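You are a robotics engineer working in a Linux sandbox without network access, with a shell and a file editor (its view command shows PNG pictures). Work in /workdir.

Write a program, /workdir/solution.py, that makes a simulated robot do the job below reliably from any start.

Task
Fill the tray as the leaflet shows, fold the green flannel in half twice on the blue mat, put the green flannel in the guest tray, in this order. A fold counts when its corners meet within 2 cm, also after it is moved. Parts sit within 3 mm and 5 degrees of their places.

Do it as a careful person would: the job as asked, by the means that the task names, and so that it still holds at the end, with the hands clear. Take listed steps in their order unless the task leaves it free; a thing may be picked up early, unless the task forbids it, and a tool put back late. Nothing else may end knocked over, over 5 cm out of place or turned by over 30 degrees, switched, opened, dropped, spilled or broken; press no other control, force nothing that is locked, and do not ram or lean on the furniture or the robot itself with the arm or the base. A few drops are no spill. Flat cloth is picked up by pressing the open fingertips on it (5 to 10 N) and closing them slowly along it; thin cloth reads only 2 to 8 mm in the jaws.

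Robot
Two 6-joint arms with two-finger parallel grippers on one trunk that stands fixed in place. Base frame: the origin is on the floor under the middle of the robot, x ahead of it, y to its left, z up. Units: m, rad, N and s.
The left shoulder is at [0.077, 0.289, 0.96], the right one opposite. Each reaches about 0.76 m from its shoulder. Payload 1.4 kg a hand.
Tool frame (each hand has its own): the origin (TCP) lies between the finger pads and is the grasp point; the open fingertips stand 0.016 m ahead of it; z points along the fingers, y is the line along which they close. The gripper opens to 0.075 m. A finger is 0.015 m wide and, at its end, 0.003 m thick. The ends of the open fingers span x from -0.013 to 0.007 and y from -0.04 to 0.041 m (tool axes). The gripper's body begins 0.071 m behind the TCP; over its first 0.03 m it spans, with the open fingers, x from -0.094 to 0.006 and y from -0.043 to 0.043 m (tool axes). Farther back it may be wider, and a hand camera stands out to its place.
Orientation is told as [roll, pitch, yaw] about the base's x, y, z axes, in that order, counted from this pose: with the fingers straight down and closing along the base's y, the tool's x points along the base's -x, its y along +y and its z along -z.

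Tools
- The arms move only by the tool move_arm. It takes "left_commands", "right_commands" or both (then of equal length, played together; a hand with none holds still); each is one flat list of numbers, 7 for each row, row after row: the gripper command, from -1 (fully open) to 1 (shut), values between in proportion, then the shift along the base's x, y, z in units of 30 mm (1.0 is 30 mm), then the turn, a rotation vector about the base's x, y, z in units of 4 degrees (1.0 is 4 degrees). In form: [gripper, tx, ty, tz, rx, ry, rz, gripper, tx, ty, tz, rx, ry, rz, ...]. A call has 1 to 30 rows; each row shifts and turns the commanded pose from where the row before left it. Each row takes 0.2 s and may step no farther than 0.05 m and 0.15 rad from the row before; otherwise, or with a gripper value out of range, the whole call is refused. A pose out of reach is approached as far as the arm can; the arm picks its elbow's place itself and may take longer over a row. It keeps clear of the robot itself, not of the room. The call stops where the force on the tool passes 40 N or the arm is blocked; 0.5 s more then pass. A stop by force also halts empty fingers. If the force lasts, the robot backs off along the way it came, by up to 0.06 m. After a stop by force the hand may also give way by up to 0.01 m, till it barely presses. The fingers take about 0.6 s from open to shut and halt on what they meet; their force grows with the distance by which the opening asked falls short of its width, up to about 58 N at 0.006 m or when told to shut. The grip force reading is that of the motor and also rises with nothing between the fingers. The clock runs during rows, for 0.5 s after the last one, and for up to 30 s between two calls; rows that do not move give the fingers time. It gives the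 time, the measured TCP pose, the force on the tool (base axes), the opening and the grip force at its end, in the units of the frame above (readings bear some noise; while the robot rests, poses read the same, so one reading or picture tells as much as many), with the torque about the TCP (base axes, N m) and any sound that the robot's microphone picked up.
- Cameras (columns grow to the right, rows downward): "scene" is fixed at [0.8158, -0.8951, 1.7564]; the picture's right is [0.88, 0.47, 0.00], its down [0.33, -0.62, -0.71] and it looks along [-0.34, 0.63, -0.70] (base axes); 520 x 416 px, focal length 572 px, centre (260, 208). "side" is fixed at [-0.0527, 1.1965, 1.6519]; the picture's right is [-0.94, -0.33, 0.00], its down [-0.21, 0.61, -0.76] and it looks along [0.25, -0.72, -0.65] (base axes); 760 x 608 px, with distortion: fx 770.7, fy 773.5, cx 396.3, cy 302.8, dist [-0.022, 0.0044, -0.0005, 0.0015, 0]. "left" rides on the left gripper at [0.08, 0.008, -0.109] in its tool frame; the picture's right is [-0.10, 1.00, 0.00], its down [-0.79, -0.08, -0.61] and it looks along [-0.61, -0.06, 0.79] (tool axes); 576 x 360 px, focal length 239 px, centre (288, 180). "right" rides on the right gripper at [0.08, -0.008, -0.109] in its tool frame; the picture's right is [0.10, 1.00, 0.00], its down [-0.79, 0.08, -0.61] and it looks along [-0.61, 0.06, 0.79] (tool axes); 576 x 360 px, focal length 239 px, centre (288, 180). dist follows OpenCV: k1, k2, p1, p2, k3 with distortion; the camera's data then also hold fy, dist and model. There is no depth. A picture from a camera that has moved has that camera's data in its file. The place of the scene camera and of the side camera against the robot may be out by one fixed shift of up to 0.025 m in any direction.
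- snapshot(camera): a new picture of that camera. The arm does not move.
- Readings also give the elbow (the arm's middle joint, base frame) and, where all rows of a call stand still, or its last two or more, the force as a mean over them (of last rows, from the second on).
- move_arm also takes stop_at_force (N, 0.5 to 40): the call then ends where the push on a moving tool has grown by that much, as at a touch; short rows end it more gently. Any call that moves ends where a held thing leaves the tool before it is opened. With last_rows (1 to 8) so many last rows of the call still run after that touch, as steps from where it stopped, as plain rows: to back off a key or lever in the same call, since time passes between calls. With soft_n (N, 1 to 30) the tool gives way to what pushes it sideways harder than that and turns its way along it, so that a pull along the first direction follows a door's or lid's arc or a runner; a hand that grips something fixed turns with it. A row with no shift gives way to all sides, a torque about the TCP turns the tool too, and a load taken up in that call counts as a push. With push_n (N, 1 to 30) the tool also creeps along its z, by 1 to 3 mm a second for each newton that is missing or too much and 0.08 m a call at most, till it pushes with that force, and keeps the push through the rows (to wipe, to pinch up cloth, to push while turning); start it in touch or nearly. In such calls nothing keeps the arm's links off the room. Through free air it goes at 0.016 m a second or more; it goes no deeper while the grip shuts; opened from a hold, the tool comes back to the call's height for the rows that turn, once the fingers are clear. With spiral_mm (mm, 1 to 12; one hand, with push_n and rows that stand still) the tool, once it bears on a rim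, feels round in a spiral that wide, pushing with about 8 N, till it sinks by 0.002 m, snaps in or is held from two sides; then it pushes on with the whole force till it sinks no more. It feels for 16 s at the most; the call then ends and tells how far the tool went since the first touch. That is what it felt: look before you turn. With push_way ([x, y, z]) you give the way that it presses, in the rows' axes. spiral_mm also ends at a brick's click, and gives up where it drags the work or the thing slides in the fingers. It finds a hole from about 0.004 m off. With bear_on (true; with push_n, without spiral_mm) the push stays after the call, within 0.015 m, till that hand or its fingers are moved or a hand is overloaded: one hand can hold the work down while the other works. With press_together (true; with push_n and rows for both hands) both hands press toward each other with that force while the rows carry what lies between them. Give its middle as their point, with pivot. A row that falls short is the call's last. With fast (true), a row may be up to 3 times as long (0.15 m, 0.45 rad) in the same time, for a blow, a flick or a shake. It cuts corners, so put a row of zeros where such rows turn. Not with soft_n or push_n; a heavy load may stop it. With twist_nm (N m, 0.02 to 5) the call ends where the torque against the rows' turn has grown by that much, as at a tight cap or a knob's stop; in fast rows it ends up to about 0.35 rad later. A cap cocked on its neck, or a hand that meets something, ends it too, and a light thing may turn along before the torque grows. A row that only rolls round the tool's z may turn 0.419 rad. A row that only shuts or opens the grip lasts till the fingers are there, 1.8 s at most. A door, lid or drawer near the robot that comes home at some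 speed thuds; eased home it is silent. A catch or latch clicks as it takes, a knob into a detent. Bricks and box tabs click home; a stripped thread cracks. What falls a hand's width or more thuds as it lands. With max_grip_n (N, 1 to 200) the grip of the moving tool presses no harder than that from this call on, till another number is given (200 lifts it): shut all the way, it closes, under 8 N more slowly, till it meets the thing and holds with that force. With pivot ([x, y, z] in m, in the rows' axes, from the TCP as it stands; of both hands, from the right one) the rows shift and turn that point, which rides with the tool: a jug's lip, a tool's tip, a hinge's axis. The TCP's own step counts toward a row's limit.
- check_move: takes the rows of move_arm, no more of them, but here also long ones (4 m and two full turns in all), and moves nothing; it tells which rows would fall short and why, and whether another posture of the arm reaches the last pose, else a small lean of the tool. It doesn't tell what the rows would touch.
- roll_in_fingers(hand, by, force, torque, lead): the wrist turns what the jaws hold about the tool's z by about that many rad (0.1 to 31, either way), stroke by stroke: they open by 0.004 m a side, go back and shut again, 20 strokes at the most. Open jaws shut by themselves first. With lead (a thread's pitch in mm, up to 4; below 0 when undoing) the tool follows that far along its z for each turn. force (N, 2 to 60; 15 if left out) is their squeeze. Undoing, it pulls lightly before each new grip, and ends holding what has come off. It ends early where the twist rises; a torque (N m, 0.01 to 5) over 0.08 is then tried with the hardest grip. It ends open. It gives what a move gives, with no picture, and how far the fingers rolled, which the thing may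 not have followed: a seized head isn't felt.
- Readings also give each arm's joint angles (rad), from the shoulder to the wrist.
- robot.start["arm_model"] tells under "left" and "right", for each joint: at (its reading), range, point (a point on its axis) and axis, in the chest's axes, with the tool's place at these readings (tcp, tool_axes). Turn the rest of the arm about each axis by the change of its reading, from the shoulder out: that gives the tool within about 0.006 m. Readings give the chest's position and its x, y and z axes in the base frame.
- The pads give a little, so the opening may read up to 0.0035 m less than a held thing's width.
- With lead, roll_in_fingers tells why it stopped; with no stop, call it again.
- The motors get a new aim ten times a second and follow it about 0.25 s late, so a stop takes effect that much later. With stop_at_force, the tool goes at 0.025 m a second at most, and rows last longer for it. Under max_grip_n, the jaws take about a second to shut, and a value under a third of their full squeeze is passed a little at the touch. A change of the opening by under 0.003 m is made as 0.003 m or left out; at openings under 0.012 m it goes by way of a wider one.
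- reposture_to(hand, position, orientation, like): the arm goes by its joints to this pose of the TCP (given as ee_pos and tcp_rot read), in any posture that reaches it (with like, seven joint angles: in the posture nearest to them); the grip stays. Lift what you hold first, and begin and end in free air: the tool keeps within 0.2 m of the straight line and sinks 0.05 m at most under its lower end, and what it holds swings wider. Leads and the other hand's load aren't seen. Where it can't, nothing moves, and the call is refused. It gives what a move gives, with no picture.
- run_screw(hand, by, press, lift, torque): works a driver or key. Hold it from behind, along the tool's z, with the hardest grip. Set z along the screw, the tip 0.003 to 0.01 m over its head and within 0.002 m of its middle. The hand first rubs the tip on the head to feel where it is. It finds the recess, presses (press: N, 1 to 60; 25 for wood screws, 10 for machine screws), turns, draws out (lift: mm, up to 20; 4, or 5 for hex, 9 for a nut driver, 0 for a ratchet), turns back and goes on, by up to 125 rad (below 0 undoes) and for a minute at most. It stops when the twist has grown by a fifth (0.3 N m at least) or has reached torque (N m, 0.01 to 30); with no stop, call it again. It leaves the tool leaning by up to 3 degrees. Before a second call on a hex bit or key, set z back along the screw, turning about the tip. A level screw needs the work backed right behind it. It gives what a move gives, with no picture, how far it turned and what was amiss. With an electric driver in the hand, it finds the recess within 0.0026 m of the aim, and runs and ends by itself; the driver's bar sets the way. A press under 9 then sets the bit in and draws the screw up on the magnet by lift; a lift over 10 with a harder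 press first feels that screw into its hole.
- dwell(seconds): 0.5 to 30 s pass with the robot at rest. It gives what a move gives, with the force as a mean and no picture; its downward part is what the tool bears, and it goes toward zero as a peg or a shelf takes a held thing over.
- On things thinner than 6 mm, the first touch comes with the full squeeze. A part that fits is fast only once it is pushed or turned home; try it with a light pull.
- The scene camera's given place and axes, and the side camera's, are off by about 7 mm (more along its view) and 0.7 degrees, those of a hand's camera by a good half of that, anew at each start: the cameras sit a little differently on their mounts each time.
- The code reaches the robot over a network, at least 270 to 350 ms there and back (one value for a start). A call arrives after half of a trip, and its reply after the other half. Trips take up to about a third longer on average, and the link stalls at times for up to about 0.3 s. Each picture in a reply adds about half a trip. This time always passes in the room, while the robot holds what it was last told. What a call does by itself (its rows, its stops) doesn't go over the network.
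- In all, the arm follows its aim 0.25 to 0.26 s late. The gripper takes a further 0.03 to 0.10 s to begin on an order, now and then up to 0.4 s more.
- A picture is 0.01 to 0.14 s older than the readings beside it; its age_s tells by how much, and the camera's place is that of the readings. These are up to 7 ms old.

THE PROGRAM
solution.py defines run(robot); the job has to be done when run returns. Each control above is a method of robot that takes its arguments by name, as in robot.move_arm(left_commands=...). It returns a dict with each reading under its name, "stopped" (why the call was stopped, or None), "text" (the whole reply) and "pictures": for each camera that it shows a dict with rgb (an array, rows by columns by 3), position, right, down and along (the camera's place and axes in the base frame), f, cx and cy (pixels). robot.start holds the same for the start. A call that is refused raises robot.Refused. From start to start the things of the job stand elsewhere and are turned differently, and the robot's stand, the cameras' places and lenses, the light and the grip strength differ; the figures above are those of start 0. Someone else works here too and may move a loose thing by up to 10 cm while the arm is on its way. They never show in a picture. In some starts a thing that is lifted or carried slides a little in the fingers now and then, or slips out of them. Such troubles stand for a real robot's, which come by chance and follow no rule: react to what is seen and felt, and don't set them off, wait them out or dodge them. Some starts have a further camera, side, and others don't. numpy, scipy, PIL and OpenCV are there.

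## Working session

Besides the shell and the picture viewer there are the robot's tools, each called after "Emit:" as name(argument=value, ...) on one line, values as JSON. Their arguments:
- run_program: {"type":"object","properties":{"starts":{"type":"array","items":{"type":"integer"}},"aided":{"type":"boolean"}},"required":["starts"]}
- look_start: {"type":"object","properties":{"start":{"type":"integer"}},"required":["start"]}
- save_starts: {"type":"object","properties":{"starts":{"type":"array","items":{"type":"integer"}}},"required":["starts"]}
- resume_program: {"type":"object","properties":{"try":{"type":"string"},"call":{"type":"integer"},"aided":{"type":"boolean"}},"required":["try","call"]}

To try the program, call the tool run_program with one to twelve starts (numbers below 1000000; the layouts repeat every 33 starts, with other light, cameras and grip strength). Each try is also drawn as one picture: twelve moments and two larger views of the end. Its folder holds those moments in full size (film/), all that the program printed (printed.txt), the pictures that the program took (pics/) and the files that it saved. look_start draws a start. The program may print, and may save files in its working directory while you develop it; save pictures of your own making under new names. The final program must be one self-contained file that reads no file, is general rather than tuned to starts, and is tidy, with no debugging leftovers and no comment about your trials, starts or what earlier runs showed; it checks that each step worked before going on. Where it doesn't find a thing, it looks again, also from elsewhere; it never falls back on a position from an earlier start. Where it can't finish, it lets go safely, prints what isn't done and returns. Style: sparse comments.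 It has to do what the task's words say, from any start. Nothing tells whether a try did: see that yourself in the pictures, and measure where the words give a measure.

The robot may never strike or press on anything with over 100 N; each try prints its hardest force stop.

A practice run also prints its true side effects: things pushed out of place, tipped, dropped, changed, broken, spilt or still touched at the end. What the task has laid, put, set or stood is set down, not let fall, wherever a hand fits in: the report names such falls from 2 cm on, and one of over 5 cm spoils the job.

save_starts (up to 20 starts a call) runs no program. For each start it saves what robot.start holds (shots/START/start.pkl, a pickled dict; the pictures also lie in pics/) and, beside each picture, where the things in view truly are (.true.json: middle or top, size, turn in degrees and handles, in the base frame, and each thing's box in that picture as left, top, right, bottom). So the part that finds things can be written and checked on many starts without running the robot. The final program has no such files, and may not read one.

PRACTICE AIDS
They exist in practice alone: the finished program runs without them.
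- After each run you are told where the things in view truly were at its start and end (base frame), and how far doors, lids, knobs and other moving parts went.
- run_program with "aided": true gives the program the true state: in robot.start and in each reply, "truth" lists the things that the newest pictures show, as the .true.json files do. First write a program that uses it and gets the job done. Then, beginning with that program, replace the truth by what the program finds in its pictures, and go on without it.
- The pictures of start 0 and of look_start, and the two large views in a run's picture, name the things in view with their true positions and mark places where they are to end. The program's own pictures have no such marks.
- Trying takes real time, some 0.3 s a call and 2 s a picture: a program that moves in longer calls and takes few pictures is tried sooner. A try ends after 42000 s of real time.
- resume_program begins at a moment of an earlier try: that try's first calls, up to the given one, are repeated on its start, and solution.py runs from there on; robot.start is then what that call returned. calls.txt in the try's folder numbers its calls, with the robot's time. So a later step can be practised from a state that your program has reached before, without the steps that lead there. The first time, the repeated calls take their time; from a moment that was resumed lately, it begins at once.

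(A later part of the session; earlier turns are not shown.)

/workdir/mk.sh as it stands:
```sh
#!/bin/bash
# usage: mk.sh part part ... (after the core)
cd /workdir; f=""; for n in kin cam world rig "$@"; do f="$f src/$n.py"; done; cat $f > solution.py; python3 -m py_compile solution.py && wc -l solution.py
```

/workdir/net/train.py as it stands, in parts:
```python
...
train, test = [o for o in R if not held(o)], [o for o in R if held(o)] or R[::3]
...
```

```bash
cd /workdir && sed -n 1,420p src/cloth.py
```

```text
# ---------------------------------------------------------------- handling the flannel

ACROSS = np.pi / 2
AHEAD, LEFT = np.array([1.0, 0.0]), np.array([0.0, 1.0])
TRAIL_WAY = towards(0.9)
LEAST_LEAN = {'left': 0.0, 'right': 0.35}
SLIDE = 0.007
# What the shut jaws read at the least on a ridge of two layers, and of three.
TWO_LAYERS, THREE_LAYERS = 0.0071, 0.0098
# The packet, trailed by a point off its middle, lands turned by this much.
SKEW = -0.14
MEET = 0.02


def off_the_plate(pose):
    """The pose, tipped about its fingertips till its camera keeps clear of the robot's base plate."""
    for tilt in np.arange(0, 0.31, 0.02):
        tipped = tip_pose(tip_of(pose), ry(tilt) @ pose[1])
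        if robot_distance(carry(tipped, [0.085, 0, -0.117])) > 0.047:
            break
    return tipped


def sides_of(quad):
    return norm(np.roll(quad, -1, 0) - quad)


class Flannel:
    def __init__(self, rig):
        self.rig = rig
        self.left, self.right = rig.arms['left'], rig.arms['right']
        self.mat_corner = rig.world.mat[:2] - MAT_HALF
        self.station = self.choose_station()
        self.folds = 0
        self.loose = None
        self.tried = []
        self.tuck = np.zeros(2)
        self.chances = {'mat': 0.0, 'bay': 0.0}

    def choose_station(self):
        """Where the near right corner is to lie: well on the mat, yet within the right arm's reach."""
        for share in np.linspace(1, 0, 11):
            roomy = np.maximum(self.mat_corner + [0.06, 0.052], [0.295, 0.15])
            tight = np.maximum(self.mat_corner + [0.02, 0.012], [0.295, 0.1])
            spot = tight + share * (roomy - tight)
            if self.pinch_pose(self.right, spot + 0.03, ACROSS, most=0.62):
                break
        return spot

    def floor(self, xy):
        return float(floor_at(xy, self.rig.world.tray))

    def level(self, xy, heading):
        """Whether a pinch there stays on the table or on the floor of the bay."""
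        spots = xy + np.array(list(itertools.product((-0.01, 0.01), np.linspace(-0.032, 0.032, 9)))) @ rz(heading)[:2, :2].T
        floors = floor_at(spots, self.rig.world.tray)
        return floors.min() == floors.max() < TABLE + TRAY_HIGH and spots[:, 0].min() > self.mat_corner[0] - 0.02

    def pinch_pose(self, arm, xy, heading, top=0.005, most=0.77, roll=0.0, width=0.06):
        if not self.level(xy, heading):
            return None
        tip = at(xy - SLIDE * towards(heading) * (arm is self.right), self.floor(xy) + top)
        pose = arm.leaning(off_the_plate(tip_pose(tip, rz(heading) @ rx(-roll) @ DOWN)), heading, most, 0.06, LEAST_LEAN[arm.hand])
        if not pose or not arm.reaches(shifted(pose, 0.03 * UP), 0.02) or robot_distance(carry(pose, [0.085, 0, -0.117])) < 0.045:
            return None
        alone = arm is self.right and not self.holds(self.left)
        return pose if self.rig.clearance(arm, [arm.joints_for(shifted(pose, 0.006 * UP))], width, floor=0, alone=alone) > 0.003 else None

    def pinch_along(self, arm, xy, way, top=0.005, stray=1.5):
        """A pose that closes as nearly along that way as the arm can, or None."""
        for off in sorted(np.linspace(-stray, stray, 17), key=abs):
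            for heading in sorted(wrap(bearing(way) + off + np.array([ACROSS, -ACROSS])), key=lambda h: abs(wrap(h - 1.0))):
                pose = self.pinch_pose(arm, xy, heading, top)
                if pose:
                    return pose
        return None

    def hold(self, arm, tip, heading, toward=None):
        for back in np.arange(0, 1, 0.05) * np.sign(heading - facing(arm.hand, tip)):
            pose = arm.leaning(off_the_plate(tip_pose(tip, tool_rot(heading - back, 0))), toward, least=LEAST_LEAN[arm.hand])
            if pose:
                return pose
        raise Trouble(f'the {arm.hand} arm cannot hold the flannel there')

    def rolled(self, arm, tip, heading, roll):
        """A pose that tilts the pinched ridge about its own length."""
        for lean in np.arange(LEAST_LEAN[arm.hand], 1.2, 0.025):
            pose = tip_pose(tip, rz(heading) @ rx(-roll) @ ry(-lean) @ DOWN)
            if arm.reaches(pose, 0.04):
                return pose
        raise Trouble(f'the {arm.hand} arm cannot hold the flannel there')

    def has_room(self, arm, poses, opening=None, margin=0.002):
        return self.rig.clearance(arm, list(map(arm.joints_for, poses)), opening, TABLE - 0.008 - margin, alone=True) > margin

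    def glide(self, paths, pace, **options):
        for arm, poses in paths.items():
            if not self.has_room(arm, poses):
                raise Trouble(f'the {arm.hand} hand has no room')
        return self.rig.follow({arm.hand: poses for arm, poses in paths.items()}, pace, **options)

    def back_off(self, paths, pace):
        """Draw the open fingers out along these paths, a little higher or less far where room is short, then rise."""
        def roomy(arm, pose):
            return next((p for p in (shifted(pose, z * UP) for z in np.arange(0, 0.017, 0.004)) if self.has_room(arm, [p])), None)

        paths = {arm: [roomy(arm, pose) for pose in poses] + [None] for arm, poses in paths.items()}
        count = min([pose is None for pose in poses].index(True) for poses in paths.values())
        if count:
            self.glide({arm: poses[:count] for arm, poses in paths.items()}, pace)
        self.rise(*paths)

    @staticmethod
    def holds(arm):
        return arm.grip > 0.99 and 0.0007 < arm.opening < 0.035

    def check_hold(self, *arms):
        if not all(map(self.holds, arms)):
            raise Trouble('the flannel is not in the fingers')

    def hover(self, arm, pose, width):
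        if pose is None:
            raise Trouble(f'the {arm.hand} hand cannot pinch the flannel where it lies')
        if arm is self.right:
            self.make_way()
        if not self.rig.travel(arm, arm.leaning(shifted(pose, 0.07 * UP)) or pose, opening=width):
            raise Trouble(f'the {arm.hand} hand was stopped on its way')

    def pinch(self, poses, force=7.0, shift=np.zeros(3)):
        """From hovering, press the open fingertips on the cloth and close them slowly."""
        rig = self.rig
        if not rig.follow({arm.hand: [shifted(pose, 0.03 * UP), shifted(pose, 0.014 * UP)] for arm, pose in poses.items()}, 0.02):
            raise Trouble('the fingers were stopped above the flannel')
        presses = {arm: 0.7 * at(pose[0] - arm.pose[0], 0) - (0.003 + force * arm.give(pose)) * UP for arm, pose in poses.items()}
        rig.follow({arm.hand: [shifted(pose, presses[arm])] for arm, pose in poses.items()}, 0.01, rest=1)
        if not self.jaws(poses, 0, 10, shift):
            self.jaws(poses, 0, 1)
        rig.follow({arm.hand: [shifted(pose, shift + 0.012 * UP)] for arm, pose in poses.items()}, 0.02)
        self.check_hold(*poses)

    def take(self, arm, pose, width=0.058, **options):
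        self.hover(arm, pose, width)
        self.pinch({arm: pose}, **options)

    def jaws(self, arms, width, rows, shift=np.zeros(3)):
        return self.rig.send({arm.hand: [shifted(arm.aim, shift * (k + 1) / rows) for k in range(rows)] for arm in arms},
                             {arm.hand: 1 - 2 * np.linspace(arm.opening, width, rows + 1)[1:].clip(0, JAW) / JAW for arm in arms})

    def move(self, tips, headings=None, pace=0.03, toward=None, **options):
        """Take the fingertips through these points, leaning as little as they may; headings are those at the end."""
        chains = {arm: np.array([tip_of(arm.aimed())] + list(points)) for arm, points in tips.items()}
        counts = np.maximum(1, np.ceil(np.max([norm(np.diff(c, axis=0)) for c in chains.values()], 0) / 0.03)).astype(int)
        paths = {}
        for arm, points in chains.items():
            R = arm.aimed()[1]
            upright = turn(cross(R[:, 2], -UP) * np.arccos(min(-R[2, 2], 1)) / max(norm(R[:2, 2]), 1e-9)) @ R
            first = bearing(-upright[:, 0])
            steps = [a + (b - a) * (k + 1) / n for a, b, n in zip(points, points[1:], counts) for k in range(n)]
            turns = np.linspace(first, (headings or {}).get(arm, first), len(steps) + 1)[1:]
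            off = turn_vec(R @ self.hold(arm, points[0], first, toward)[1].T)
            paths[arm] = []
            for k, (tip, heading) in enumerate(zip(steps, turns)):
                pose = self.hold(arm, tip, heading, toward)
                eased = tip_pose(tip, turn(off * max(0, 1 - (k + 1) / 4)) @ pose[1])
                paths[arm].append(eased if arm.reaches(eased, 0.01) else pose)
        return self.glide(paths, pace, **options)

    def carry(self, tips, *arguments, **options):
        arrived = self.move(tips, *arguments, **options)
        self.check_hold(*tips)
        if not arrived:
            raise Trouble('the hands were stopped with the flannel')

    def let_go(self, *arms, width=0.05):
        self.jaws(arms, width, 4)
        self.rise(*arms)

    def rise(self, *arms):
        self.rig.follow({arm.hand: [arm.leaning(shifted(arm.aimed(), 0.07 * UP), margin=0.0) or arm.aimed()] for arm in arms}, 0.025)

    def overlook(self, y, ahead=0.0, heading=ACROSS):
        for more in np.arange(0, 0.2, 0.04):
            with contextlib.suppress(Trouble):
                pose = self.hold(self.left, [max(self.mat_corner[0] + 0.08 + ahead, 0.3), y + more, TABLE + 0.26], heading)
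                if self.rig.clearance(self.left, [self.left.joints_for(pose)], JAW) > 0.015:
                    return self.rig.travel(self.left, pose, opening=JAW)
        return False

    def make_way(self):
        """Take the empty left hand out of the right one's part of the mat."""
        if not self.holds(self.left) and tip_of(self.left.aimed())[1] < self.station[1] + 0.24:
            self.overlook(self.station[1] + 0.3)

    def survey(self, height=0.005, rows=(0.25, 0.11), more=False):
        """The flannel's outline; with more, it is looked at from further places if part of it is out of sight."""
        def from_above(*place):
            self.overlook(*place)
            return self.rig.look(self.left)

        views = [from_above(self.station[1] + y) for y in rows] + [from_above(self.station[1] + rows[-1], -0.04, 0.0)]
        outline = Outline(self.rig.world, views, height)
        for y, ahead in ((0.0, 0.06), (0.4, 0.06), (-0.15, 0.0)):
            if more and (not outline.found or outline.hidden.mean() > 0.03):
                views.append(from_above(self.mat_corner[1] + y, ahead))
                outline = Outline(self.rig.world, views, height)
        if not outline.found:
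            raise Trouble('the flannel is not to be seen')
        return outline

    def both(self, path, span, headings=None, origin=None, **options):
        """Carry both hands side by side; the path gives how far ahead of the station and how high."""
        x, y = self.station + [0, 0.03] if origin is None else origin
        self.carry({arm: [[x + ahead, y + aside, TABLE + z] for ahead, z in path]
                    for arm, aside in ((self.right, 0), (self.left, span))}, headings, **options)

    # ---- spreading

    def pick(self, corners, top_layer=False, most=JAW):
        """Pinch the first of these places that the left hand gets hold of; of too many layers, the top one."""
        left, misses = self.left, 0
        for corner in corners:
            rim = self.pinch_along(left, corner.tip + (0.022 if corner.square else 0.016) * corner.inward, corner.inward)
            inner = self.pinch_along(left, corner.tip + 0.052 * corner.inward, corner.inward, 0.002 + 0.006 * 2 ** self.folds, 0.8)
            tries = [(rim, most if inner else JAW, {}), (inner, JAW, dict(force=5.0, shift=0.012 * UP)), (rim, JAW, dict(force=9.0))]
            for pose, widest, options in tries[top_layer:] if inner or not top_layer else []:
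                if pose is None:
                    continue
                self.hover(left, pose, 0.058)
                with contextlib.suppress(Trouble):
                    self.pinch({left: pose}, **options)
                note('picked top' if pose is inner else 'picked', self, corner.tip - self.station, corner.square)
                if self.holds(left) and left.opening < widest:
                    return
                misses += not self.holds(left)
                self.let_go(left, width=0.058)
            if misses > 3:
                break
        raise Trouble('the left hand gets no hold of the flannel')

    def lay_tail(self, start):
        """Let the flannel hang from the left hand, set its lowest part down there and draw it out."""
        left = self.left
        tip = tip_of(left.aimed())
        way = towards(np.arccos(min((self.rig.world.mat[0] + 0.155 - start[0]) / 0.39, TRAIL_WAY[0])))
        path = [at(start + along * way, TABLE + z) for along, z in ((0.0, 0.43), (0.01, 0.385), (0.36, 0.06), (0.39, 0.025))]
        self.carry({left: [tip + 0.08 * UP, at((tip + path[0]) / 2, TABLE + 0.38), path[0]]}, {left: bearing(way) - ACROSS}, pace=0.04, rest=2)
        self.folds, self.loose = 0, None
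        self.carry({left: path[1:]})

    def see_tail(self):
        """The places to pinch at the end of what the left hand has drawn out, the outermost first."""
        views, grips = [], []
        for along in (0.05, 0.15):
            with contextlib.suppress(Trouble):
                views.append(self.rig.inspect(self.right, at(self.station + along * TRAIL_WAY, TABLE), 0.28))
            outline = Outline(self.rig.world, views, near=self.station)
            if outline.found:
                end = Corner(outline, (outline.points @ TRAIL_WAY).argmin())
                grips = [c for c in outline.grips(lambda spot: -spot @ TRAIL_WAY) if (c.tip - end.tip) @ TRAIL_WAY < 0.025] or [end]
                if end.seen:
                    break
        if not grips:
            raise Trouble('the flannel is not to be seen')
        return grips

    def take_tail(self, outline):
        """Trail the flannel by one end after another, till the right hand can take a single corner at the other end."""
        left, right = self.left, self.right

        def merit(spot):
            if self.loose is not None:
                return -2 * norm(spot - self.loose)
            return norm(spot - outline.centre) - 0.1 * sum(norm(spot - other) < 0.05 for other in self.tried[-3:])

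        grips = outline.grips(merit)
        self.tried += [c.tip for c in grips[:1]]
        for attempt in range(5):
            self.pick(grips, self.folds > 0, TWO_LAYERS if attempt else THREE_LAYERS)
            start = self.station
            for _ in range(3):
                self.lay_tail(start)
                grips = self.see_tail()
                tail = grips[0]
                long = norm(tip_of(left.pose)[:2] - tail.tip) > 0.33 - 0.01 * attempt
                pose = tail.seen and self.pinch_along(right, tail.tip + 0.022 * tail.inward, tail.inward)
                note('kite', self, norm(tip_of(left.pose)[:2] - tail.tip), tail.tip - self.station, tail.square, bool(pose))
                if pose or not long and self.level(tail.tip, 0.0):
                    break
                self.rig.park(right)
                start = np.maximum(start + np.clip(self.station - tail.tip, -0.08, 0.08), self.station - 0.05)
            if pose and long:
                self.carry({left: [tip_of(left.aimed()) - at(0.04 * TRAIL_WAY, 0)]})
                self.take(right, pose)
                note('corner taken', self)
                if right.opening < 0.0074:
                    return
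                self.let_go(right)
            self.rig.park(right)
            self.let_go(left)
        raise Trouble('no corner of the flannel came free')

    def lay(self, span, hang, origin=None):
        """Let the cloth hang from both hands, then draw it onto the mat so that its lowest part stays behind."""
        start, headings = -0.075, {self.left: ACROSS + 0.2, self.right: ACROSS - 0.4}
        self.both([(0.08, 0.22), (0.08, 0.325), (start, 0.32)], span, headings, origin, rest=3)
        note('stretched', self, span, tip_of(self.left.pose)[1] - tip_of(self.right.pose)[1])
        self.folds, self.loose = 0, None
        self.both([(start, hang + 0.012), (start + 0.03, hang - 0.008), (0.07, hang - 0.026)], span, None, origin, pace=0.025)
        self.both([(0.19, hang - 0.15)], span, dict.fromkeys(headings, ACROSS), origin, pace=0.025)

    def trail(self, span):
        self.lay(span, 0.26)
        self.put_down(self.left)

    def put_down(self, arm):
        if arm is self.right:
            self.make_way()
        x, y, _ = tip_of(arm.aimed())
        for ahead in np.arange(0.08 if arm is self.left else 0.04, -0.12, -0.02):
            with contextlib.suppress(Trouble):
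                if self.has_room(arm, [self.hold(arm, [x + ahead, y, TABLE + 0.016], ACROSS)]):
                    break
        self.carry({arm: [[x + ahead, y, TABLE + 0.022]]}, {arm: ACROSS})
        self.let_go(arm)

    def spread(self, outline):
        """Trail the flannel by two opposite corners, then change the left hand over to the corner between them and trail it again."""
        right = self.right
        self.take_tail(outline)
        for span in (0.275, 0.228):
            self.trail(span)
            outline = self.survey()
            note('trailed', self, bool(outline.near_edge()), outline.area / SHEET ** 2)
            grips = [c for c in outline.grips(lambda spot: -spot[0]) if norm(at(c.tip, TABLE) - tip_of(right.pose)) > 0.15]
            if outline.near_edge() or span < 0.25:
                break
            self.pick(grips, most=TWO_LAYERS + 0.0007)
        self.put_down(right)
        self.rig.park(right)
        self.loose = grips[0].tip if grips and grips[0].square else None
        return outline

    def recover(self):
        """Lay down whatever is held, on the mat, and clear the hands."""
        left, right = self.left, self.right
        with contextlib.suppress(Trouble):
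            if self.holds(left) and self.holds(right):
                self.trail(np.clip(norm(tip_of(left.pose) - tip_of(right.pose)), 0.21, 0.27))
        with contextlib.suppress(Trouble):
            if self.holds(left) and not self.holds(right) and tip_of(left.pose)[2] > TABLE + 0.035:
                self.free_hand(right)
                self.rig.park(right)
                self.lay_tail(self.station)
        for arm in (left, right):
            for spot in self.station + np.array([[0.12, 0.06], [0.05, 0.04], [0.0, 0.02]]) + 0.2 * LEFT * (arm is left):
                with contextlib.suppress(Trouble):
                    if self.holds(arm) and tip_of(arm.pose)[2] > TABLE + 0.035:
                        self.make_way()
                        self.carry({arm: [at(spot, TABLE + 0.025)]})
            self.free_hand(arm)
        self.rig.park(right)

    def free_hand(self, arm):
        if arm.grip > -0.3 or tip_of(arm.pose)[2] < TABLE + 0.06:
            self.let_go(arm)

    # ---- folding

    def corner_pinch(self, arm, corner):
        """A pinch at a near corner that closes across the near edge."""
        ahead, inward = (corner.first, corner.second) if arm is self.right else (corner.second, corner.first)
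        return self.pinch_along(arm, corner.tip + 0.018 * ahead + 0.013 * inward, -left_of(inward) * SIDE[arm.hand], stray=0.4)

    def hand_over(self, corner):
        """Pull a corner to where the right hand reaches it."""
        self.pick([corner])
        tip = tip_of(self.left.aimed())
        self.carry({self.left: [at(spot, TABLE + z) for spot, z in ((tip, 0.04), (self.station + 0.025, 0.04), (self.station + 0.03, 0.016))]})
        self.let_go(self.left)

    def take_near_corners(self, corners):
        corners = {self.left: corners[1], self.right: corners[0]}
        poses = {arm: self.corner_pinch(arm, corner) for arm, corner in corners.items()}
        for arm, pose in poses.items():
            self.hover(arm, all(poses.values()) and pose or None, 0.055)
        for arm, rough in corners.items():
            corner = Outline(self.rig.world, [self.rig.look(arm)], near=rough.tip).corner_near(rough.tip, rough.inward, 0.02)
            poses[arm] = corner and self.corner_pinch(arm, corner) or poses[arm]
        self.pinch(poses)
        note('near taken', self)
        if max(arm.opening for arm in poses) > 0.007:
            raise Trouble('a corner is doubled')

    def laid_corners(self, spots, within):
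        """Each hand's camera finds the corner that lies below its own."""
        corners = [Outline(self.rig.world, [self.rig.look(arm)], near=spot).corner_near(spot, AHEAD + side * LEFT, within)
                   for arm, spot, side in zip((self.right, self.left), spots, (1, -1))]
        note('laid', self, [c and c.tip for c in corners])
        if None in corners or abs(norm(corners[0].tip - corners[1].tip) - SHEET) > 0.015:
            return None
        return np.array([c.tip for c in corners])

    def fold_once(self, corners):
        """Lift the near edge, lay the far half down first, and bring the held corners back onto the others."""
        self.take_near_corners(corners)
        arms, span = (self.right, self.left), SHEET - 0.028
        origin = np.array([max(self.mat_corner[0] + 0.035, 0.316), self.station[1] + 0.025])
        self.both([(0.08, 0.12)], span, dict.fromkeys(arms, ACROSS), origin)
        nearest, skewed = max(self.mat_corner[0] + 0.005, 0.31), 0
        while True:
            self.lay(span, 0.285, origin)
            for path in ([(0.17, 0.11), (0.1, 0.095)], [(0.135, 0.1)]):
                self.both(path, span, None, origin, pace=0.025)
                below = self.laid_corners(origin + [[0.015, -0.015], [0.015, span + 0.014]], 0.07)
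                if below is not None:
                    break
            if below is None or abs(below[0, 0] - below[1, 0]) > 0.05:
                skewed += 1
```

```bash
cd /workdir && sed -n 420,665p src/cloth.py; cat src/judge.py
```

```text
                skewed += 1
            elif below[0, 0] < nearest:
                origin = origin + (nearest - below[0, 0] + 0.012) * AHEAD
                skewed += 0.4
            else:
                break
            if skewed >= 2:
                raise Trouble('the lower half does not lie flat')
        along = unit(below[1] - below[0])
        ahead = -left_of(along)
        deeper = 0.4 * np.clip(below[:, 0] - origin[0] - 0.012, -0.02, 0.025)
        spots = below + np.outer([0.023, 0.038] + deeper, ahead) + np.outer([0.001, -0.012], along)
        sags = np.zeros((2, 3))

        def paths(*path):
            return {arm: [self.rolled(arm, at(spot + more * ahead, TABLE + z) - sag, bearing(along), 0.55) for more, z in path]
                    for arm, spot, sag in zip(arms, spots, sags)}

        self.glide(paths((0.02, 0.055), (0.012, 0.04)), 0.015)
        sags = np.array([tip_of(arm.pose) - tip_of(arm.aimed()) for arm in arms]).clip(-0.008, 0.008)
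        self.glide(paths((0, 0.02)), 0.015)
        self.check_hold(*arms)
        note('down', self, [tip_of(arm.pose) - at(spot, TABLE) for arm, spot in zip(arms, spots)], sags)
        self.folds, self.loose = 1, below[1]
        self.jaws(arms, 0.022, 4)
        self.back_off(paths((-0.022, 0.025), (-0.035, 0.028), (-0.04, 0.046)), 0.015)

    def fold_again(self, quad):
        """Turn the strip's left end over onto its right end."""
        left, rig = self.left, self.rig
        ahead = unit(quad[1] - quad[0] + quad[2] - quad[3])
        along = unit(quad[0] - quad[3])
        heading = bearing(left_of(along))
        spot, scoop = quad[3] + 0.07 * unit(quad[2] - quad[3]) + 0.026 * along, at(0.032 * along, 0)
        for again in (True, False):
            self.take(left, self.pinch_pose(left, spot, heading, roll=0.2, width=0.072), 0.072, shift=scoop)
            note('end taken', self)
            if left.opening > TWO_LAYERS - 0.0004 or not again:
                break
            self.jaws([left], 0.072, 6, -scoop)
            self.rise(left)

        def poses(origin, path, eased=0.0):
            return [self.rolled(left, at(origin + y * along, TABLE + z), heading, eased - roll) for y, z, roll in path]

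        self.glide({left: poses(spot, ((0.032, 0.025, 0), (0.042, 0.065, 0.2), (0.08, 0.1, 0.5)))}, 0.02)
        self.check_hold(left)
        view = rig.inspect(self.right, at(quad[0] + 0.03 * ahead, TABLE), 0.25)
        rig.park(self.right)
        corner = self.follow_corner(view, quad[0], -along, ahead)
        draws = layer_corners([view], corner, unit(ahead - along), TABLE, 1)
        self.tuck = 0.85 * np.median((draws[:, -1] - draws[:, 0])[:, :2] @ ahead) * ahead
        note('still corner', self, corner, corner - quad[0], self.tuck)
        end = corner + (0.063 + min(norm(self.tuck) / 2, 0.01)) * left_of(along) - 0.036 * along
        for eased in np.arange(0, 0.41, 0.08):
            down = poses(end, ((-0.107, 0.115, 0.8), (-0.052, 0.095, 1.0), (-0.012, 0.06, 1.05), (0, 0.036, 1.05)), eased)
            away = poses(end, ((0.028, 0.036, 0.95), (0.045, 0.04 + 0.015 * eased, 0.9), (0.062, 0.045 + 0.03 * eased, 0.85), (0.07, 0.11, 0.5)), eased)
            if self.has_room(left, down + away, 0.035, 0.007):
                break
        self.glide({left: down}, 0.018)
        self.check_hold(left)
        note('down2', self, tip_of(left.pose) - at(end, TABLE), eased)
        self.folds, self.loose = 2, corner
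        self.jaws([left], 0.035, 4)
        self.back_off({left: away}, 0.012)

    def follow_corner(self, view, corner, along, ahead):
        """Where the two edges that met near this corner meet now."""
        outline = Outline(self.rig.world, [view], 0.008, near=corner)
        points = outline.points - corner if outline.found else np.zeros((0, 2))
        u, v = points @ along, points @ ahead
        ends, sides = u[(u < 0.04) & (v > 0.015) & (v < 0.06)], v[(v < 0.03) & (u > 0.03) & (u < 0.08)]
        if min(len(ends), len(sides)) < 10:
            raise Trouble('the strip has shifted')
        return corner + np.median(ends) * along + np.median(sides) * ahead

    def lay_out(self, afresh):
        """The two near corners of the flannel once it lies open; with afresh, it is spread even if it seems to."""
        outline, handed = self.survey(0.005 + 0.005 * self.folds, more=True), False
        while self.rig.time_left > 0:
            ends = None if afresh or self.folds else outline.near_edge()
            note('SURVEY', self, ends and [c.tip - self.station for c in ends], outline.area / SHEET ** 2)
            if ends and self.corner_pinch(self.right, ends[0]):
                return ends
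            if ends and not handed:
                self.hand_over(ends[0])
                outline, handed = self.survey(more=True), True
            else:
                outline, afresh, handed = self.spread(outline), False, False
                if self.loose is None and not outline.near_edge():
                    outline = self.survey(more=True)
        raise Trouble('the flannel does not come to lie open')

    def fold_twice(self, afresh):
        self.chances = {'mat': 0.0, 'bay': 0.0}
        self.fold_once(self.lay_out(afresh))
        self.rig.park(self.right)
        quad = self.survey(0.008).quad()
        note('strip', self, quad - self.station)
        if np.abs(sides_of(quad) - SHEET * np.array([0.5, 1, 0.5, 1])).max() > 0.035:
            raise Trouble('the first fold is askew')
        self.fold_again(quad)
        return self.find_packet(quad[0] + 0.08)

    # ---- moving the folded flannel

    def in_bay(self, xy):
        return self.floor(xy) > TABLE

    def find_packet(self, centre):
        """Its corners, counterclockwise from the one where the flannel's four corners lie."""
        outline = self.survey(self.floor(centre) - TABLE + 0.014, (centre[1] - self.station[1] - 0.05,))
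        quad = np.roll(outline.quad(), self.in_bay(centre), 0)
        self.loose = quad[0]
        if np.abs(sides_of(quad) - SHEET / 2 - 0.005).max() > 0.04:
            raise Trouble('the flannel is not folded square')
        return quad

    def move_packet(self, quad, to_bay):
        """Lift the packet by the edge beside its loose corners, and trail it onto the mat or into the bay."""
        left, tray = self.left, self.rig.world.tray
        if to_bay:
            centre, yaw = carry(flat_pose(tray), at(BAY + [0.002, -0.005], 0))[:2], tray[2] - ACROSS - SKEW
        else:
            centre, yaw = np.maximum(self.station + [0.1, 0.12], [0.4, 0]), -SKEW
        ahead = unit(quad[1] - quad[0] + quad[2] - quad[3])
        rim, heading = quad[0] + 0.045 * unit(quad[3] - quad[0]), bearing(left_of(ahead))
        for spare, roll in ((0.0115, 0.2), (0.008, 0.15), (0.005, 0.1)):
            width = JAW - 0.0115 + spare
            spot = rim + (width / 2 - spare) * ahead
            pose = self.pinch_pose(left, spot, heading, 0.011, roll=roll, width=width)
            if pose:
                break
        self.take(left, pose, width, force=8.0, shift=at((width / 2 - 0.0075) * ahead, 0))
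        note('packet taken', self, spare)
        lift = [at(spot + x * ahead, self.floor(spot) + z) for x, z in ((0.03, 0.045), (0.06, 0.12), (0.08, 0.19))]
        path = ((0.094, 0.19), (0.094, 0.135), (0.051, 0.115), (0.001, 0.065), (-0.014, 0.04), (-0.024, 0.052))
        points = carry((at(centre, self.floor(centre)), rz(yaw)), [(x, -0.033, z) for x, z in path])
        self.tuck, self.chances['bay'] = np.zeros(2), 0.0
        self.carry({left: lift}, pace=0.02)
        if to_bay != self.in_bay(spot):
            clear_of_parts = [min(lift[-1][0], points[0, 0]), max(lift[-1][1], points[0, 1]), TABLE + 0.2]
            self.carry({left: [clear_of_parts]}, {left: min(heading, yaw + ACROSS)}, pace=0.025)
        self.carry({left: points[:1]}, {left: yaw + ACROSS}, pace=0.025, rest=2)
        note('over bay', self)
        self.loose = centre + 0.11 * towards(yaw - 0.75 * np.pi)
        self.carry({left: points[1:]}, pace=0.015)
        self.let_go(left, width=0.06)
        self.rig.world.tray_may_move(0.001)
        return self.find_packet(centre)

    # ---- checking

    def peek(self, arm, target, heading, tilt):
        """A close look from that side, as slanting as the arm allows up to that tilt; None if there is none."""
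        for slant, distance in itertools.product(np.arange(tilt, max(tilt - 0.5, 0) - 0.01, -0.15), (0.17, 0.2, 0.24)):
            ray = at(np.sin(slant) * towards(heading), -np.cos(slant))
            for lean, swerve in itertools.product(np.arange(0, 1.1, 0.1), (0, 0.5, -0.5, 1.0, -1.0)):
                z = tool_rot(facing(arm.hand, target) + swerve, lean)[:, 2]
                if not 0.15 < np.arccos(z @ ray) < 0.9:
                    continue
                x = -unit(ray - (ray @ z) * z)
                R = np.column_stack([x, cross(z, x), z])
                pose = target - distance * ray - R @ [0.08, 0.008 * SIDE[arm.hand], -0.109], R
                if arm.reaches(pose, 0.05) and tip_of(pose)[2] > TABLE + 0.065 and self.rig.clearance(arm, [arm.joints_for(pose)], JAW) > 0.022:
                    with contextlib.suppress(Trouble):
                        if self.rig.travel(arm, pose, JAW):
                            return self.rig.look(arm)
        return None

    def judge(self, quad):
        """The widest gap between the loose corners and the chance that they meet, from close looks from above and both sides."""
        inward, floor = unit(quad[2] - quad[0]), self.floor(quad.mean(0))
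        angles, views = [(0, 0.15), (0.7, 0.9), (0, 0.9), (-0.7, 0.9)], []
        for arm in (self.left, self.right) if floor > TABLE else (self.right, self.left):
            if arm is self.right:
                self.make_way()
            views += filter(None, [self.peek(arm, at(quad[0], floor + 0.012), bearing(inward) + off, tilt) for off, tilt in angles])
            if arm is self.right:
                self.rig.park(arm)
            if len(views) > 2:
                break
        if len(views) < 2:
            raise Trouble('the corners cannot be seen')
        draws = layer_corners(views[-4:], quad[0], inward, floor, 2)
        # A wave in the bottom layer shortens a side and draws that corner out of sight, under the next one.
        bottom, second = draws.mean(0)[:2]
        plain = norm(second - bottom) > 0.003 and bottom[2] < floor + 0.0053 and sides_of(quad).min() > SHEET / 2 - 0.006
        # The second layer's corner may be hidden too; it was in sight before the second fold.
        spots = np.concatenate([draws[..., :2], draws[:, :1, :2] + self.tuck], 1)
        gaps = norm(spots[:, :, None] - spots[:, None]).max((1, 2))
        note('judged', self, quad, views, spots, '%s d%.1f z%.1f s%.0f' % ('plain' if plain else 'DOUBT', norm(second - bottom) * 1e3, (bottom[2] - floor) * 1e3, sides_of(quad).min() * 1e3))
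        return np.median(gaps), (gaps < MEET).mean() * (1.0 if plain else 0.6)

    def fits_bay(self, quad):
        return np.abs(carry(invert(flat_pose(self.rig.world.tray)), np.c_[quad, np.zeros(4)])[:, :2] - BAY).max() < BAY_HALF + 0.008

    def neaten(self, quad, limits):
        """Lift and lay the packet again while its corners nearly meet; gives it, and whether they were seen to meet."""
        in_bay = self.in_bay(quad.mean(0))
        while True:
            widest, chance = self.judge(quad)
            if in_bay:
                chance = self.chances['bay'] = chance * self.fits_bay(quad)
            else:
                before = self.chances['mat']
                chance = self.chances['mat'] = max(chance, before + 0.7 * chance * (1 - before))
            # The less time there is to fold it anew, the less sure it has to be.
            met = chance >= (0.9 if in_bay else 0.8) * (1 - np.exp(-max(self.rig.time_left - 500, 0) / 1200))
            if met or widest > next(limits, 0):
                return quad, met
            quad = self.move_packet(quad, in_bay)

    def stow(self, quad):
        """Get the corners to meet on the mat, then in the bay; if they will not, the packet is left on the mat."""
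        limits = iter((0.035, 0.023, 0.022, 0.021, 0.021))
        for _ in range(2):
            if not self.in_bay(quad.mean(0)):
                quad, met = self.neaten(quad, limits)
                if not met:
                    return False
                quad = self.move_packet(quad, True)
            quad, met = self.neaten(quad, limits)
            if met:
                return True
            quad, self.chances['mat'] = self.move_packet(quad, False), 0.0
        return False

    def fold_and_stow(self):
        troubles = 0
        while self.rig.time_left > 0 and troubles < 25:
            try:
                if troubles == 1 and self.folds == 2:
                    quad = self.find_packet(self.survey(0.014, more=True).centre)
                else:
                    quad, troubles = self.fold_twice(troubles % 3 == 2), 0
                if self.stow(quad):
                    return True
                troubles = 0
            except Exception as trouble:
                print(f'Flannel: {trouble}; trying again.')
                note('TROUBLE', self, trouble)
                troubles += 1
                with contextlib.suppress(Trouble):
                    self.recover()
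        return False


# ---------------------------------------------------------------- seeing the corners of the layers

CROP, CROP_PIXEL = 96, 0.0011
NET_SHAPES = [(144, 12), (108, 12), (48, 24), (216, 24), (216, 24), (96, 32)] + [(288, 32)] * 4 + [(32, 96), (216, 24), (216, 24), (24, 16)]
# How high the corners lie, bottom layer first, and how much that varies.
LAYER_HEIGHTS = {1: ([0.004, 0.009, 0.009, 0.009], 0.004), 2: ([0.004, 0.009, 0.022, 0.03], [0.004, 0.008, 0.016, 0.016])}


def net_layers():
    data = lzma.decompress(base64.b85decode(''.join(NET_WEIGHTS.split())))
    for rows, columns in NET_SHAPES:
        scale, bias = np.frombuffer(data, np.float16, 2 * columns).reshape(2, -1).astype(np.float32)
        yield np.frombuffer(data, np.int8, rows * columns, 4 * columns).reshape(rows, -1) * scale, bias
        data = data[(rows + 4) * columns:]


def corner_heat(features):
    """A small convolutional network: for each layer, the chance that its corner lies in each cell of 2 by 2 pixels."""
    layers = net_layers()

    def convolve(x, least=0.0):
        weights, bias = next(layers)
        x, size = np.maximum(x, least), len(x)
        if len(weights) > x.shape[2]:
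            padded = np.pad(x, ((1, 1), (1, 1), (0, 0)))
            x = np.dstack([padded[i:i + size, j:j + size] for i in range(3) for j in range(3)])
        return x @ weights + bias

    def refine(x):
        return x + convolve(convolve(x))

    def halve(x):
        return np.dstack([x[i::2, j::2] for i in range(2) for j in range(2)])

    def double(x):
        return x.reshape(len(x), len(x), 2, 2, -1).swapaxes(1, 2).reshape(2 * len(x), 2 * len(x), -1)

    fine = refine(convolve(halve(convolve(convolve(halve(features), -np.inf)))))
    coarse = refine(refine(convolve(halve(fine))))
    return softmax(double(convolve(refine(fine + double(convolve(coarse))))), axis=(0, 1))


def corner_evidence(view, target, inward, points):
    """The log chance of each layer's corner at these points, from an upright crop of the view around the target."""
    eye, middle = view.pose[0], (CROP - 1) / 2
    z = unit(target - eye)
    x = unit(cross(z, UP + 0.3 * at(inward, 0)))
    axes = np.array([x, cross(z, x)])
    uv = view.project(target + (np.dstack(np.meshgrid(np.arange(CROP), np.arange(CROP))) - middle) @ axes * CROP_PIXEL)
    logs, seen = np.log(sample(view.rgb, uv) + np.float32(10)), view.sees(uv, 0)
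    green = logs[..., 1]
    features = np.dstack([2 * (green - green[seen].sum() / max(seen.sum(), 1)), 3 * (green[..., None] - logs[..., ::2]),
                          np.full_like(green, np.arccos(-z[2]) + 0.3)]) * seen[..., None]
    heat = (corner_heat(features) + corner_heat(features[:, ::-1])[:, ::-1]) / 2
    pixels = (points - eye) @ axes.T / ((points - eye) @ z)[..., None] * norm(target - eye) / CROP_PIXEL + middle
    return sample(np.log(heat + 1e-5).astype(np.float32), (pixels - 0.5) / 2)


def layer_corners(views, corner, inward, floor, folds):
    """Many draws of where the corners of the layers lie, by what the views show together."""
    target = at(corner + 0.008 * inward, floor + 0.014)
    spots, heights = target[:2] + np.mgrid[-0.042:0.043:0.0015, -0.042:0.043:0.0015].reshape(2, -1).T, np.arange(0.002, 0.064, 0.003)
    points = np.stack(np.broadcast_arrays(spots[:, :1], spots[:, 1:], floor + heights), -1)
    usual, spread = LAYER_HEIGHTS[folds]
    logs = 0.6 * sum(corner_evidence(view, target, inward, points) for view in views)
    chances = softmax(logs - 0.5 * np.minimum(((heights[:, None] - usual) / spread) ** 2, 12), axis=(0, 1))
    dice = np.random.default_rng(0)
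    return np.stack([dice.choice(points.reshape(-1, 3), 1500, p=p) for p in chances.reshape(-1, 4).T], 1)
```

```bash
cd /workdir/net && ls -la | head -70; free -m; sed -n 1,200p train.py | cut -c1-220 | head -90; tail -12 synth.py | cut -c1-200
```

```text
total 520840
drwxr-xr-x  2 agent agent      4096 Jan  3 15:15 .
drwxr-xr-x 22 agent agent      4096 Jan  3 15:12 ..
-rw-r--r--  1 agent agent      2614 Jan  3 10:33 a.log
-rw-r--r--  1 agent agent    560522 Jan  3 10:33 a.pkl
-rw-r--r--  1 agent agent      1266 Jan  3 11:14 chk.py
-rw-r--r--  1 agent agent      1009 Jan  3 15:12 chk2.py
-rw-r--r--  1 agent agent      1707 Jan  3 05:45 common.py
-rw-r--r--  1 agent agent       345 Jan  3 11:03 f0.log
-rw-r--r--  1 agent agent    560522 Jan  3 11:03 f0.pkl
-rw-r--r--  1 agent agent       345 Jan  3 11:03 f1.log
-rw-r--r--  1 agent agent    560522 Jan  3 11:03 f1.pkl
-rw-r--r--  1 agent agent      1409 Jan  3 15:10 f3.py
-rw-r--r--  1 agent agent      1254 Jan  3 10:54 fuse.py
-rw-r--r--  1 agent agent      3426 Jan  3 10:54 fuse2.py
-rw-r--r--  1 agent agent      2620 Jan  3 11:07 g0.log
-rw-r--r--  1 agent agent    276015 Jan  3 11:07 g0.pkl
-rw-r--r--  1 agent agent      2620 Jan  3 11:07 g1.log
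-rw-r--r--  1 agent agent    276015 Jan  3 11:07 g1.pkl
-rw-r--r--  1 agent agent      2620 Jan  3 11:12 g2.log
-rw-r--r--  1 agent agent    276015 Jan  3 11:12 g2.pkl
-rw-r--r--  1 agent agent      2620 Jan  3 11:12 gall.log
-rw-r--r--  1 agent agent    276015 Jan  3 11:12 gall.pkl
-rw-r--r--  1 agent agent        60 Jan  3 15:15 gen1.log
-rw-r--r--  1 agent agent       499 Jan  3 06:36 gen2.log
-rw-r--r--  1 agent agent       338 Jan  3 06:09 go1.sh
-rw-r--r--  1 agent agent      2623 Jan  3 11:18 h1.log
-rw-r--r--  1 agent agent    276015 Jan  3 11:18 h1.pkl
-rw-r--r--  1 agent agent  15817837 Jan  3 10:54 heat_a.pkl
-rw-r--r--  1 agent agent  15817837 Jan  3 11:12 heat_g#.pkl
-rw-r--r--  1 agent agent  11534579 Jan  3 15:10 heat_h1.pkl
-rw-r--r--  1 agent agent  15817837 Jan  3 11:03 heat_s.pkl
-rw-r--r--  1 agent agent      4327 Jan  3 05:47 model.py
-rw-r--r--  1 agent agent      1096 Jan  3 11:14 pack.py
-rw-r--r--  1 agent agent   5452594 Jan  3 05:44 real_045.pkl
-rw-r--r--  1 agent agent  21807769 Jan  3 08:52 real_048.pkl
-rw-r--r--  1 agent agent  91174952 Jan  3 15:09 real_051.pkl
-rw-r--r--  1 agent agent   4147504 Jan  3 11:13 real_s047.pkl
-rw-r--r--  1 agent agent   4024618 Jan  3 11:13 real_s048.pkl
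-rw-r--r--  1 agent agent   5665201 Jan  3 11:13 real_s049.pkl
-rw-r--r--  1 agent agent   6350210 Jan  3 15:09 real_s051.pkl
-rw-r--r--  1 agent agent      2616 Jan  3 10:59 s.log
-rw-r--r--  1 agent agent    276015 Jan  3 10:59 s.pkl
-rw-r--r--  1 agent agent       620 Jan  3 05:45 s1.py
-rw-r--r--  1 agent agent       729 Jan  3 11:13 still.py
-rw-r--r--  1 agent agent 110736734 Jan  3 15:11 syn_11_0.npz
-rw-r--r--  1 agent agent 110736734 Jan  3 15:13 syn_11_1.npz
-rw-r--r--  1 agent agent 110736734 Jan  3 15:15 syn_11_2.npz
-rw-r--r--  1 agent agent     13969 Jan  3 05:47 synth.py
-rw-r--r--  1 agent agent      5774 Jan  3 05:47 train.py
-rw-r--r--  1 agent agent       511 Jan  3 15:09 v1.py
               total        used        free      shared  buff/cache   available
Mem:            3984         691        2860          13         678        3293
Swap:              0           0           0
from model import *
import time, argparse
cv2.setNumThreads(1)
ap = argparse.ArgumentParser()
for k, v in dict(name='a', steps=20000, cfg='16,32,48,1,2,1', real=0., runs='045,046,047', init='', lr=.01, hold='', batch=32, teach='').items(): ap.add_argument('--' + k, type=type(v), default=v)
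A = ap.parse_args(); rng = np.random.default_rng()
R = reals(A.runs.split(',')); held = lambda o: A.hold == 'all' or (A.hold and o['start'] % 3 == int(A.hold))
train, test = [o for o in R if not held(o)], [o for o in R if held(o)] or R[::3]
train += [o for o in train if len(o['C']) == 4]
def degrade(im, strong):
    im = im.astype(F); s = rng.uniform(.25, 1.25) if strong else rng.uniform(-.8, .8)
    if s > .3: im = cv2.GaussianBlur(im, (0, 0), s)
    if rng.random() < .5: im = im + F(rng.uniform(0, 1.0 if strong else .5)) * (im - cv2.GaussianBlur(im, (0, 0), rng.uniform(.7, 1.5)))
    if strong:
        g = im[..., 1:2]; im = g + cv2.GaussianBlur(im - g, (0, 0), rng.uniform(.3, 1.3))
    a, b = rng.integers(0, 400, 2); im = im + NOISE[rng.integers(2), a:a + SIZE, b:b + SIZE] * F(rng.uniform(0, 4 if strong else 2))
    im = np.clip(im * np.exp(rng.standard_normal(3) * .03 + rng.standard_normal() * .1).astype(F), 0, 255)
    return 170 * (im / 170) ** F(np.exp(rng.standard_normal() * .13))
NOISE = rng.standard_normal((2, 512, 512, 3)).astype(F) * .6 + rng.standard_normal((2, 512, 512, 1)).astype(F) * .8; NOISE[1] = cv2.GaussianBlur(NOISE[1], (0, 0), .7) * 2
def holes(mask, p):
    if rng.random() < .3 * p:
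        t = np.array([rng.uniform(0, 96), rng.uniform(-5, 42)]); a = -np.pi / 2 + rng.uniform(-.8, .8)
        cv2.fillConvexPoly(mask, np.int32([t + [-2, 0], t + [2, 0], t + 120 * np.array([np.cos(a + .3), np.sin(a + .3)]), t + 120 * np.array([np.cos(a - .3), np.sin(a - .3)])]), 0)
    if rng.random() < .25 * p:
        a = rng.uniform(-.5, np.pi + .5); n = np.array([np.cos(a), np.sin(a)]); t = 48 + n * rng.uniform(25, 55); e = np.array([-n[1], n[0]]) * 200
        cv2.fillConvexPoly(mask, np.int32([t + e, t - e, t - e + 200 * n, t + e + 200 * n]), 0)
    return mask
def real_sample(o, aug):
    j = rng.standard_normal(2) * rng.choice([.005, .01]) * aug; inward = rz(rng.standard_normal() * .15 * aug)[:2, :2] @ o['inward']
    P = at(np.median(o['C'], 0)[:2] + .008 * inward + j, o['floor'] + .014)
    im, mask, tilt, Rm, f = real_crop(o, P, inward, np.exp(rng.standard_normal() * .05 * aug)); uv = pixels(labels(o), o['pose'][0], Rm, f)
    return (features(degrade(im, 0), holes(mask, .5), tilt + rng.standard_normal() * .04) if aug else features(im, mask, tilt)), uv
def synth():
    while True:
        for p in rng.permutation(glob.glob('syn_*.npz')):
            try: D = np.load(p); im, uv, tilt = D['im'], D['uv'], D['tilt']
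            except Exception: continue
            for i in rng.permutation(len(im)): yield features(degrade(im[i], 1), holes(np.ones((SIZE, SIZE), np.uint8), 1), tilt[i]), uv[i]
S = synth(); CELL = np.arange(48) * 2 + .5
def targets(uv):
    ok = np.isfinite(uv[..., 0]); u = np.clip(np.nan_to_num(uv), 0, 95)
    gx, gy = (np.exp(-.5 * ((CELL - u[..., k, None]) / 1.15) ** 2) for k in (0, 1))
    return (gy[..., :, None] * gx[..., None, :] / (gx.sum(-1) * gy.sum(-1))[..., None, None] * ok[..., None, None]).astype(F), ok
def evaluate(net):
    E = []; NL = []
    for a in range(0, len(test), 8):
        x, uv = map(np.array, zip(*[real_sample(o, 0) for o in test[a:a + 8]])); lp = logsoft(net(x)); T, ok = targets(uv); p = np.exp(lp)
        e = norm(np.stack([p.sum(2) @ CELL, p.sum(3) @ CELL], -1) - uv); four = ok.all(1); E.append(e[four]); NL.append(-(T * lp).sum((2, 3))[four])
    return 'real nll %s med %s' % (np.vstack(NL).mean(0).round(2), np.median(np.vstack(E), 0).round(1))
net = loadnet(A.init) if A.init else Net(*map(int, A.cfg.split(','))); print('params', sum(c.W.size for c in net.all))
for c in net.all: c.m = np.zeros_like(c.W); c.v = np.zeros_like(c.W); c.mb = np.zeros_like(c.b); c.vb = np.zeros_like(c.b)
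def ortho_(G):
    X = G.T / (np.linalg.norm(G) + 1e-9) if G.shape[0] > G.shape[1] else G / (np.linalg.norm(G) + 1e-9)
    for _ in range(5): M = X @ X.T; X = 3.4445 * X + (-4.775 * M + 2.0315 * M @ M) @ X
    return X.T if G.shape[0] > G.shape[1] else X
t0 = time.time(); run = []
for step in range(1, A.steps + 1):
    for c in net.all: c.gW = np.zeros_like(c.W); c.gb = np.zeros_like(c.b)
    for _ in range(A.batch // 4):
        B = []
        for _ in range(4):
            x, uv = real_sample(train[rng.integers(len(train))], 1) if rng.random() < A.real else next(S)
            if rng.random() < .5: x, uv = x[:, ::-1], np.c_[95 - uv[:, 0], uv[:, 1]]
            B.append((x, uv))
        x, uv = map(np.array, zip(*B)); lp = logsoft(net(x)); T, ok = targets(uv); run.append(np.where(ok, -(T * lp).sum((2, 3)), np.nan))
        net.back(np.ascontiguousarray(((np.exp(lp) * ok[..., None, None] - T) / F(A.batch)).transpose(0, 2, 3, 1), F))
    lr = A.lr * min(1, step / 100) * min(1, 1.4 * (1 - step / A.steps) + .01)
    for c in net.all:
        c.mb = .9 * c.mb + .1 * c.gb; c.vb = .99 * c.vb + .01 * c.gb ** 2; c.b -= F(lr * .2) * c.mb / (np.sqrt(c.vb / (1 - .99 ** step)) + 1e-8)
        c.m = F(.93) * c.m + c.gW
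        if c is net.head:
            c.v = .99 * c.v + .01 * c.gW ** 2; c.W -= F(lr * .2 * .07) * c.m / (np.sqrt(c.v / (1 - .99 ** step)) + 1e-8)
        else:
            G = (c.gW + F(.93) * c.m).reshape(-1, c.W.shape[2]); c.W *= F(1 - lr * .015); c.W -= (F(lr * max(1, G.shape[1] / G.shape[0]) ** .5) * ortho_(G)).reshape(c.W.shape)
    if step % max(A.steps // 30, 50) == 0 or step == A.steps:
        print(step, '%.0fs' % (time.time() - t0), np.nanmean(np.vstack(run), 0).round(2), evaluate(net), flush=True); run = []; net.save(A.name + '.pkl')
        if count == 2: uv = np.array([uv[0], [np.nan] * 2, [np.nan] * 2, uv[1]])
        out.append((np.clip(im * rng.uniform(.75, 1.1), 0, 255).astype(np.uint8), uv.astype('f'), tilt))
    return out
if __name__ == '__main__':
    rng = np.random.default_rng(int(sys.argv[1])); t = time.time()
    if len(sys.argv) == 2:
        D = [v for _ in range(18) for v in scene(rng, 2)][:35]; print((time.time() - t) / 36)
        show([d[0] for d in D], [d[1][[0, 1, 3, 2]] for d in D], 7, '../v/a.png', 2.5)
    else:
        for part in range(int(sys.argv[2])):
            D = [v for _ in range(1000) for v in scene(rng, 4)]
            np.savez(f'syn_{sys.argv[1]}_{part}.npz', im=np.array([d[0] for d in D]), uv=np.array([d[1] for d in D]), tilt=np.float32([d[2] for d in D])); print(part, time.time() - t, flush=True)
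```

```bash
cd /workdir/net && tail -2 h1.log; tail -1 s.log; df -h . | tail -1; cat chk2.py | cut -c1-260
cat > go2.sh <<'EOF'
#!/bin/bash
cd /workdir/net
while pgrep -f "synth.py 11" >/dev/null; do sleep 10; done
export OMP_NUM_THREADS=1 OPENBLAS_NUM_THREADS=1
R=045,048,051,s047,s048,s049,s051
nice -n 19 python train.py --name k --init h1.pkl --real .3 --runs $R --steps 12000 --lr .005 > k.log 2>&1
nice -n 19 python train.py --name m --init h1.pkl --real .12 --runs $R --steps 30000 --lr .006 > m.log 2>&1
nice -n 19 python train.py --name n --init h1.pkl --real .3 --runs $R --steps 3000 --lr .004 > n.log 2>&1
EOF
chmod +x go2.sh; nohup setsid ./go2.sh >/dev/null 2>&1 &
cd /workdir; ./mk.sh setup parts plan fill outline judge cloth main weights z0 q0 z13 dev; cp -r src src_v11
```

```text
2190 280s [2.78 3.08 2.59 2.22] real nll [2.28 2.92 2.44 2.12] med [0.8 2.  1.  0.7]
2200 281s [2.57 3.14 2.62 2.18] real nll [2.28 2.92 2.44 2.12] med [0.8 1.9 1.  0.7]
60000 7600s [2.81 3.01 2.5  2.12] real nll [3.03 4.31 2.98 2.52] med [1.6 4.8 1.4 0.9]
/dev/vda        252G  8.0G   74G  10% /
from common import *
import collections, time
use('kin', 'cam', 'world', 'judge', 'weights')
from fuse import groups, truemax
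def view_of(o):
    v = object.__new__(View); v.rgb = o['rgb']; v.free = o['mask']; v.pose = o['pose']; v.focal = o['focal']; v.centre = o['centre']; return v
rng = np.random.default_rng(0); rows = []
for key, g in groups(sys.argv[1].split(',')).items():
    o = g[0]; S = layer_corners(list(map(view_of, g)), np.median(o['C'], 0)[:2] + rng.standard_normal(2) * .003, o['inward'], o['floor'], 2)
    X=S[...,:2]; m = norm(X[:, :, None] - X[:, None]).max((1, 2)); M=S.mean(0); C=o['C'][[0,1,3,2]]; e=(M-C)[:,:2]; e=norm(e-np.median(e,0))
    rows.append((key,o['tag'],truemax(o['C']) * 1e3, np.median(m) * 1e3, (m < .02).mean(), (norm(np.diff(M,axis=0))*1e3).round(1), (norm(X.std(0))*1e3).round(1), (e*1e3).round(), (M[0,2]-o['floor'])*1e3))
rows.sort(key=lambda r:-r[7].max())
for r in rows:
    if r[3]<25: print('%-11s %-3s true %.0f est %.0f P%.2f d3 %s sd %s err %s zB %.1f'%r)
3489 solution.py
```

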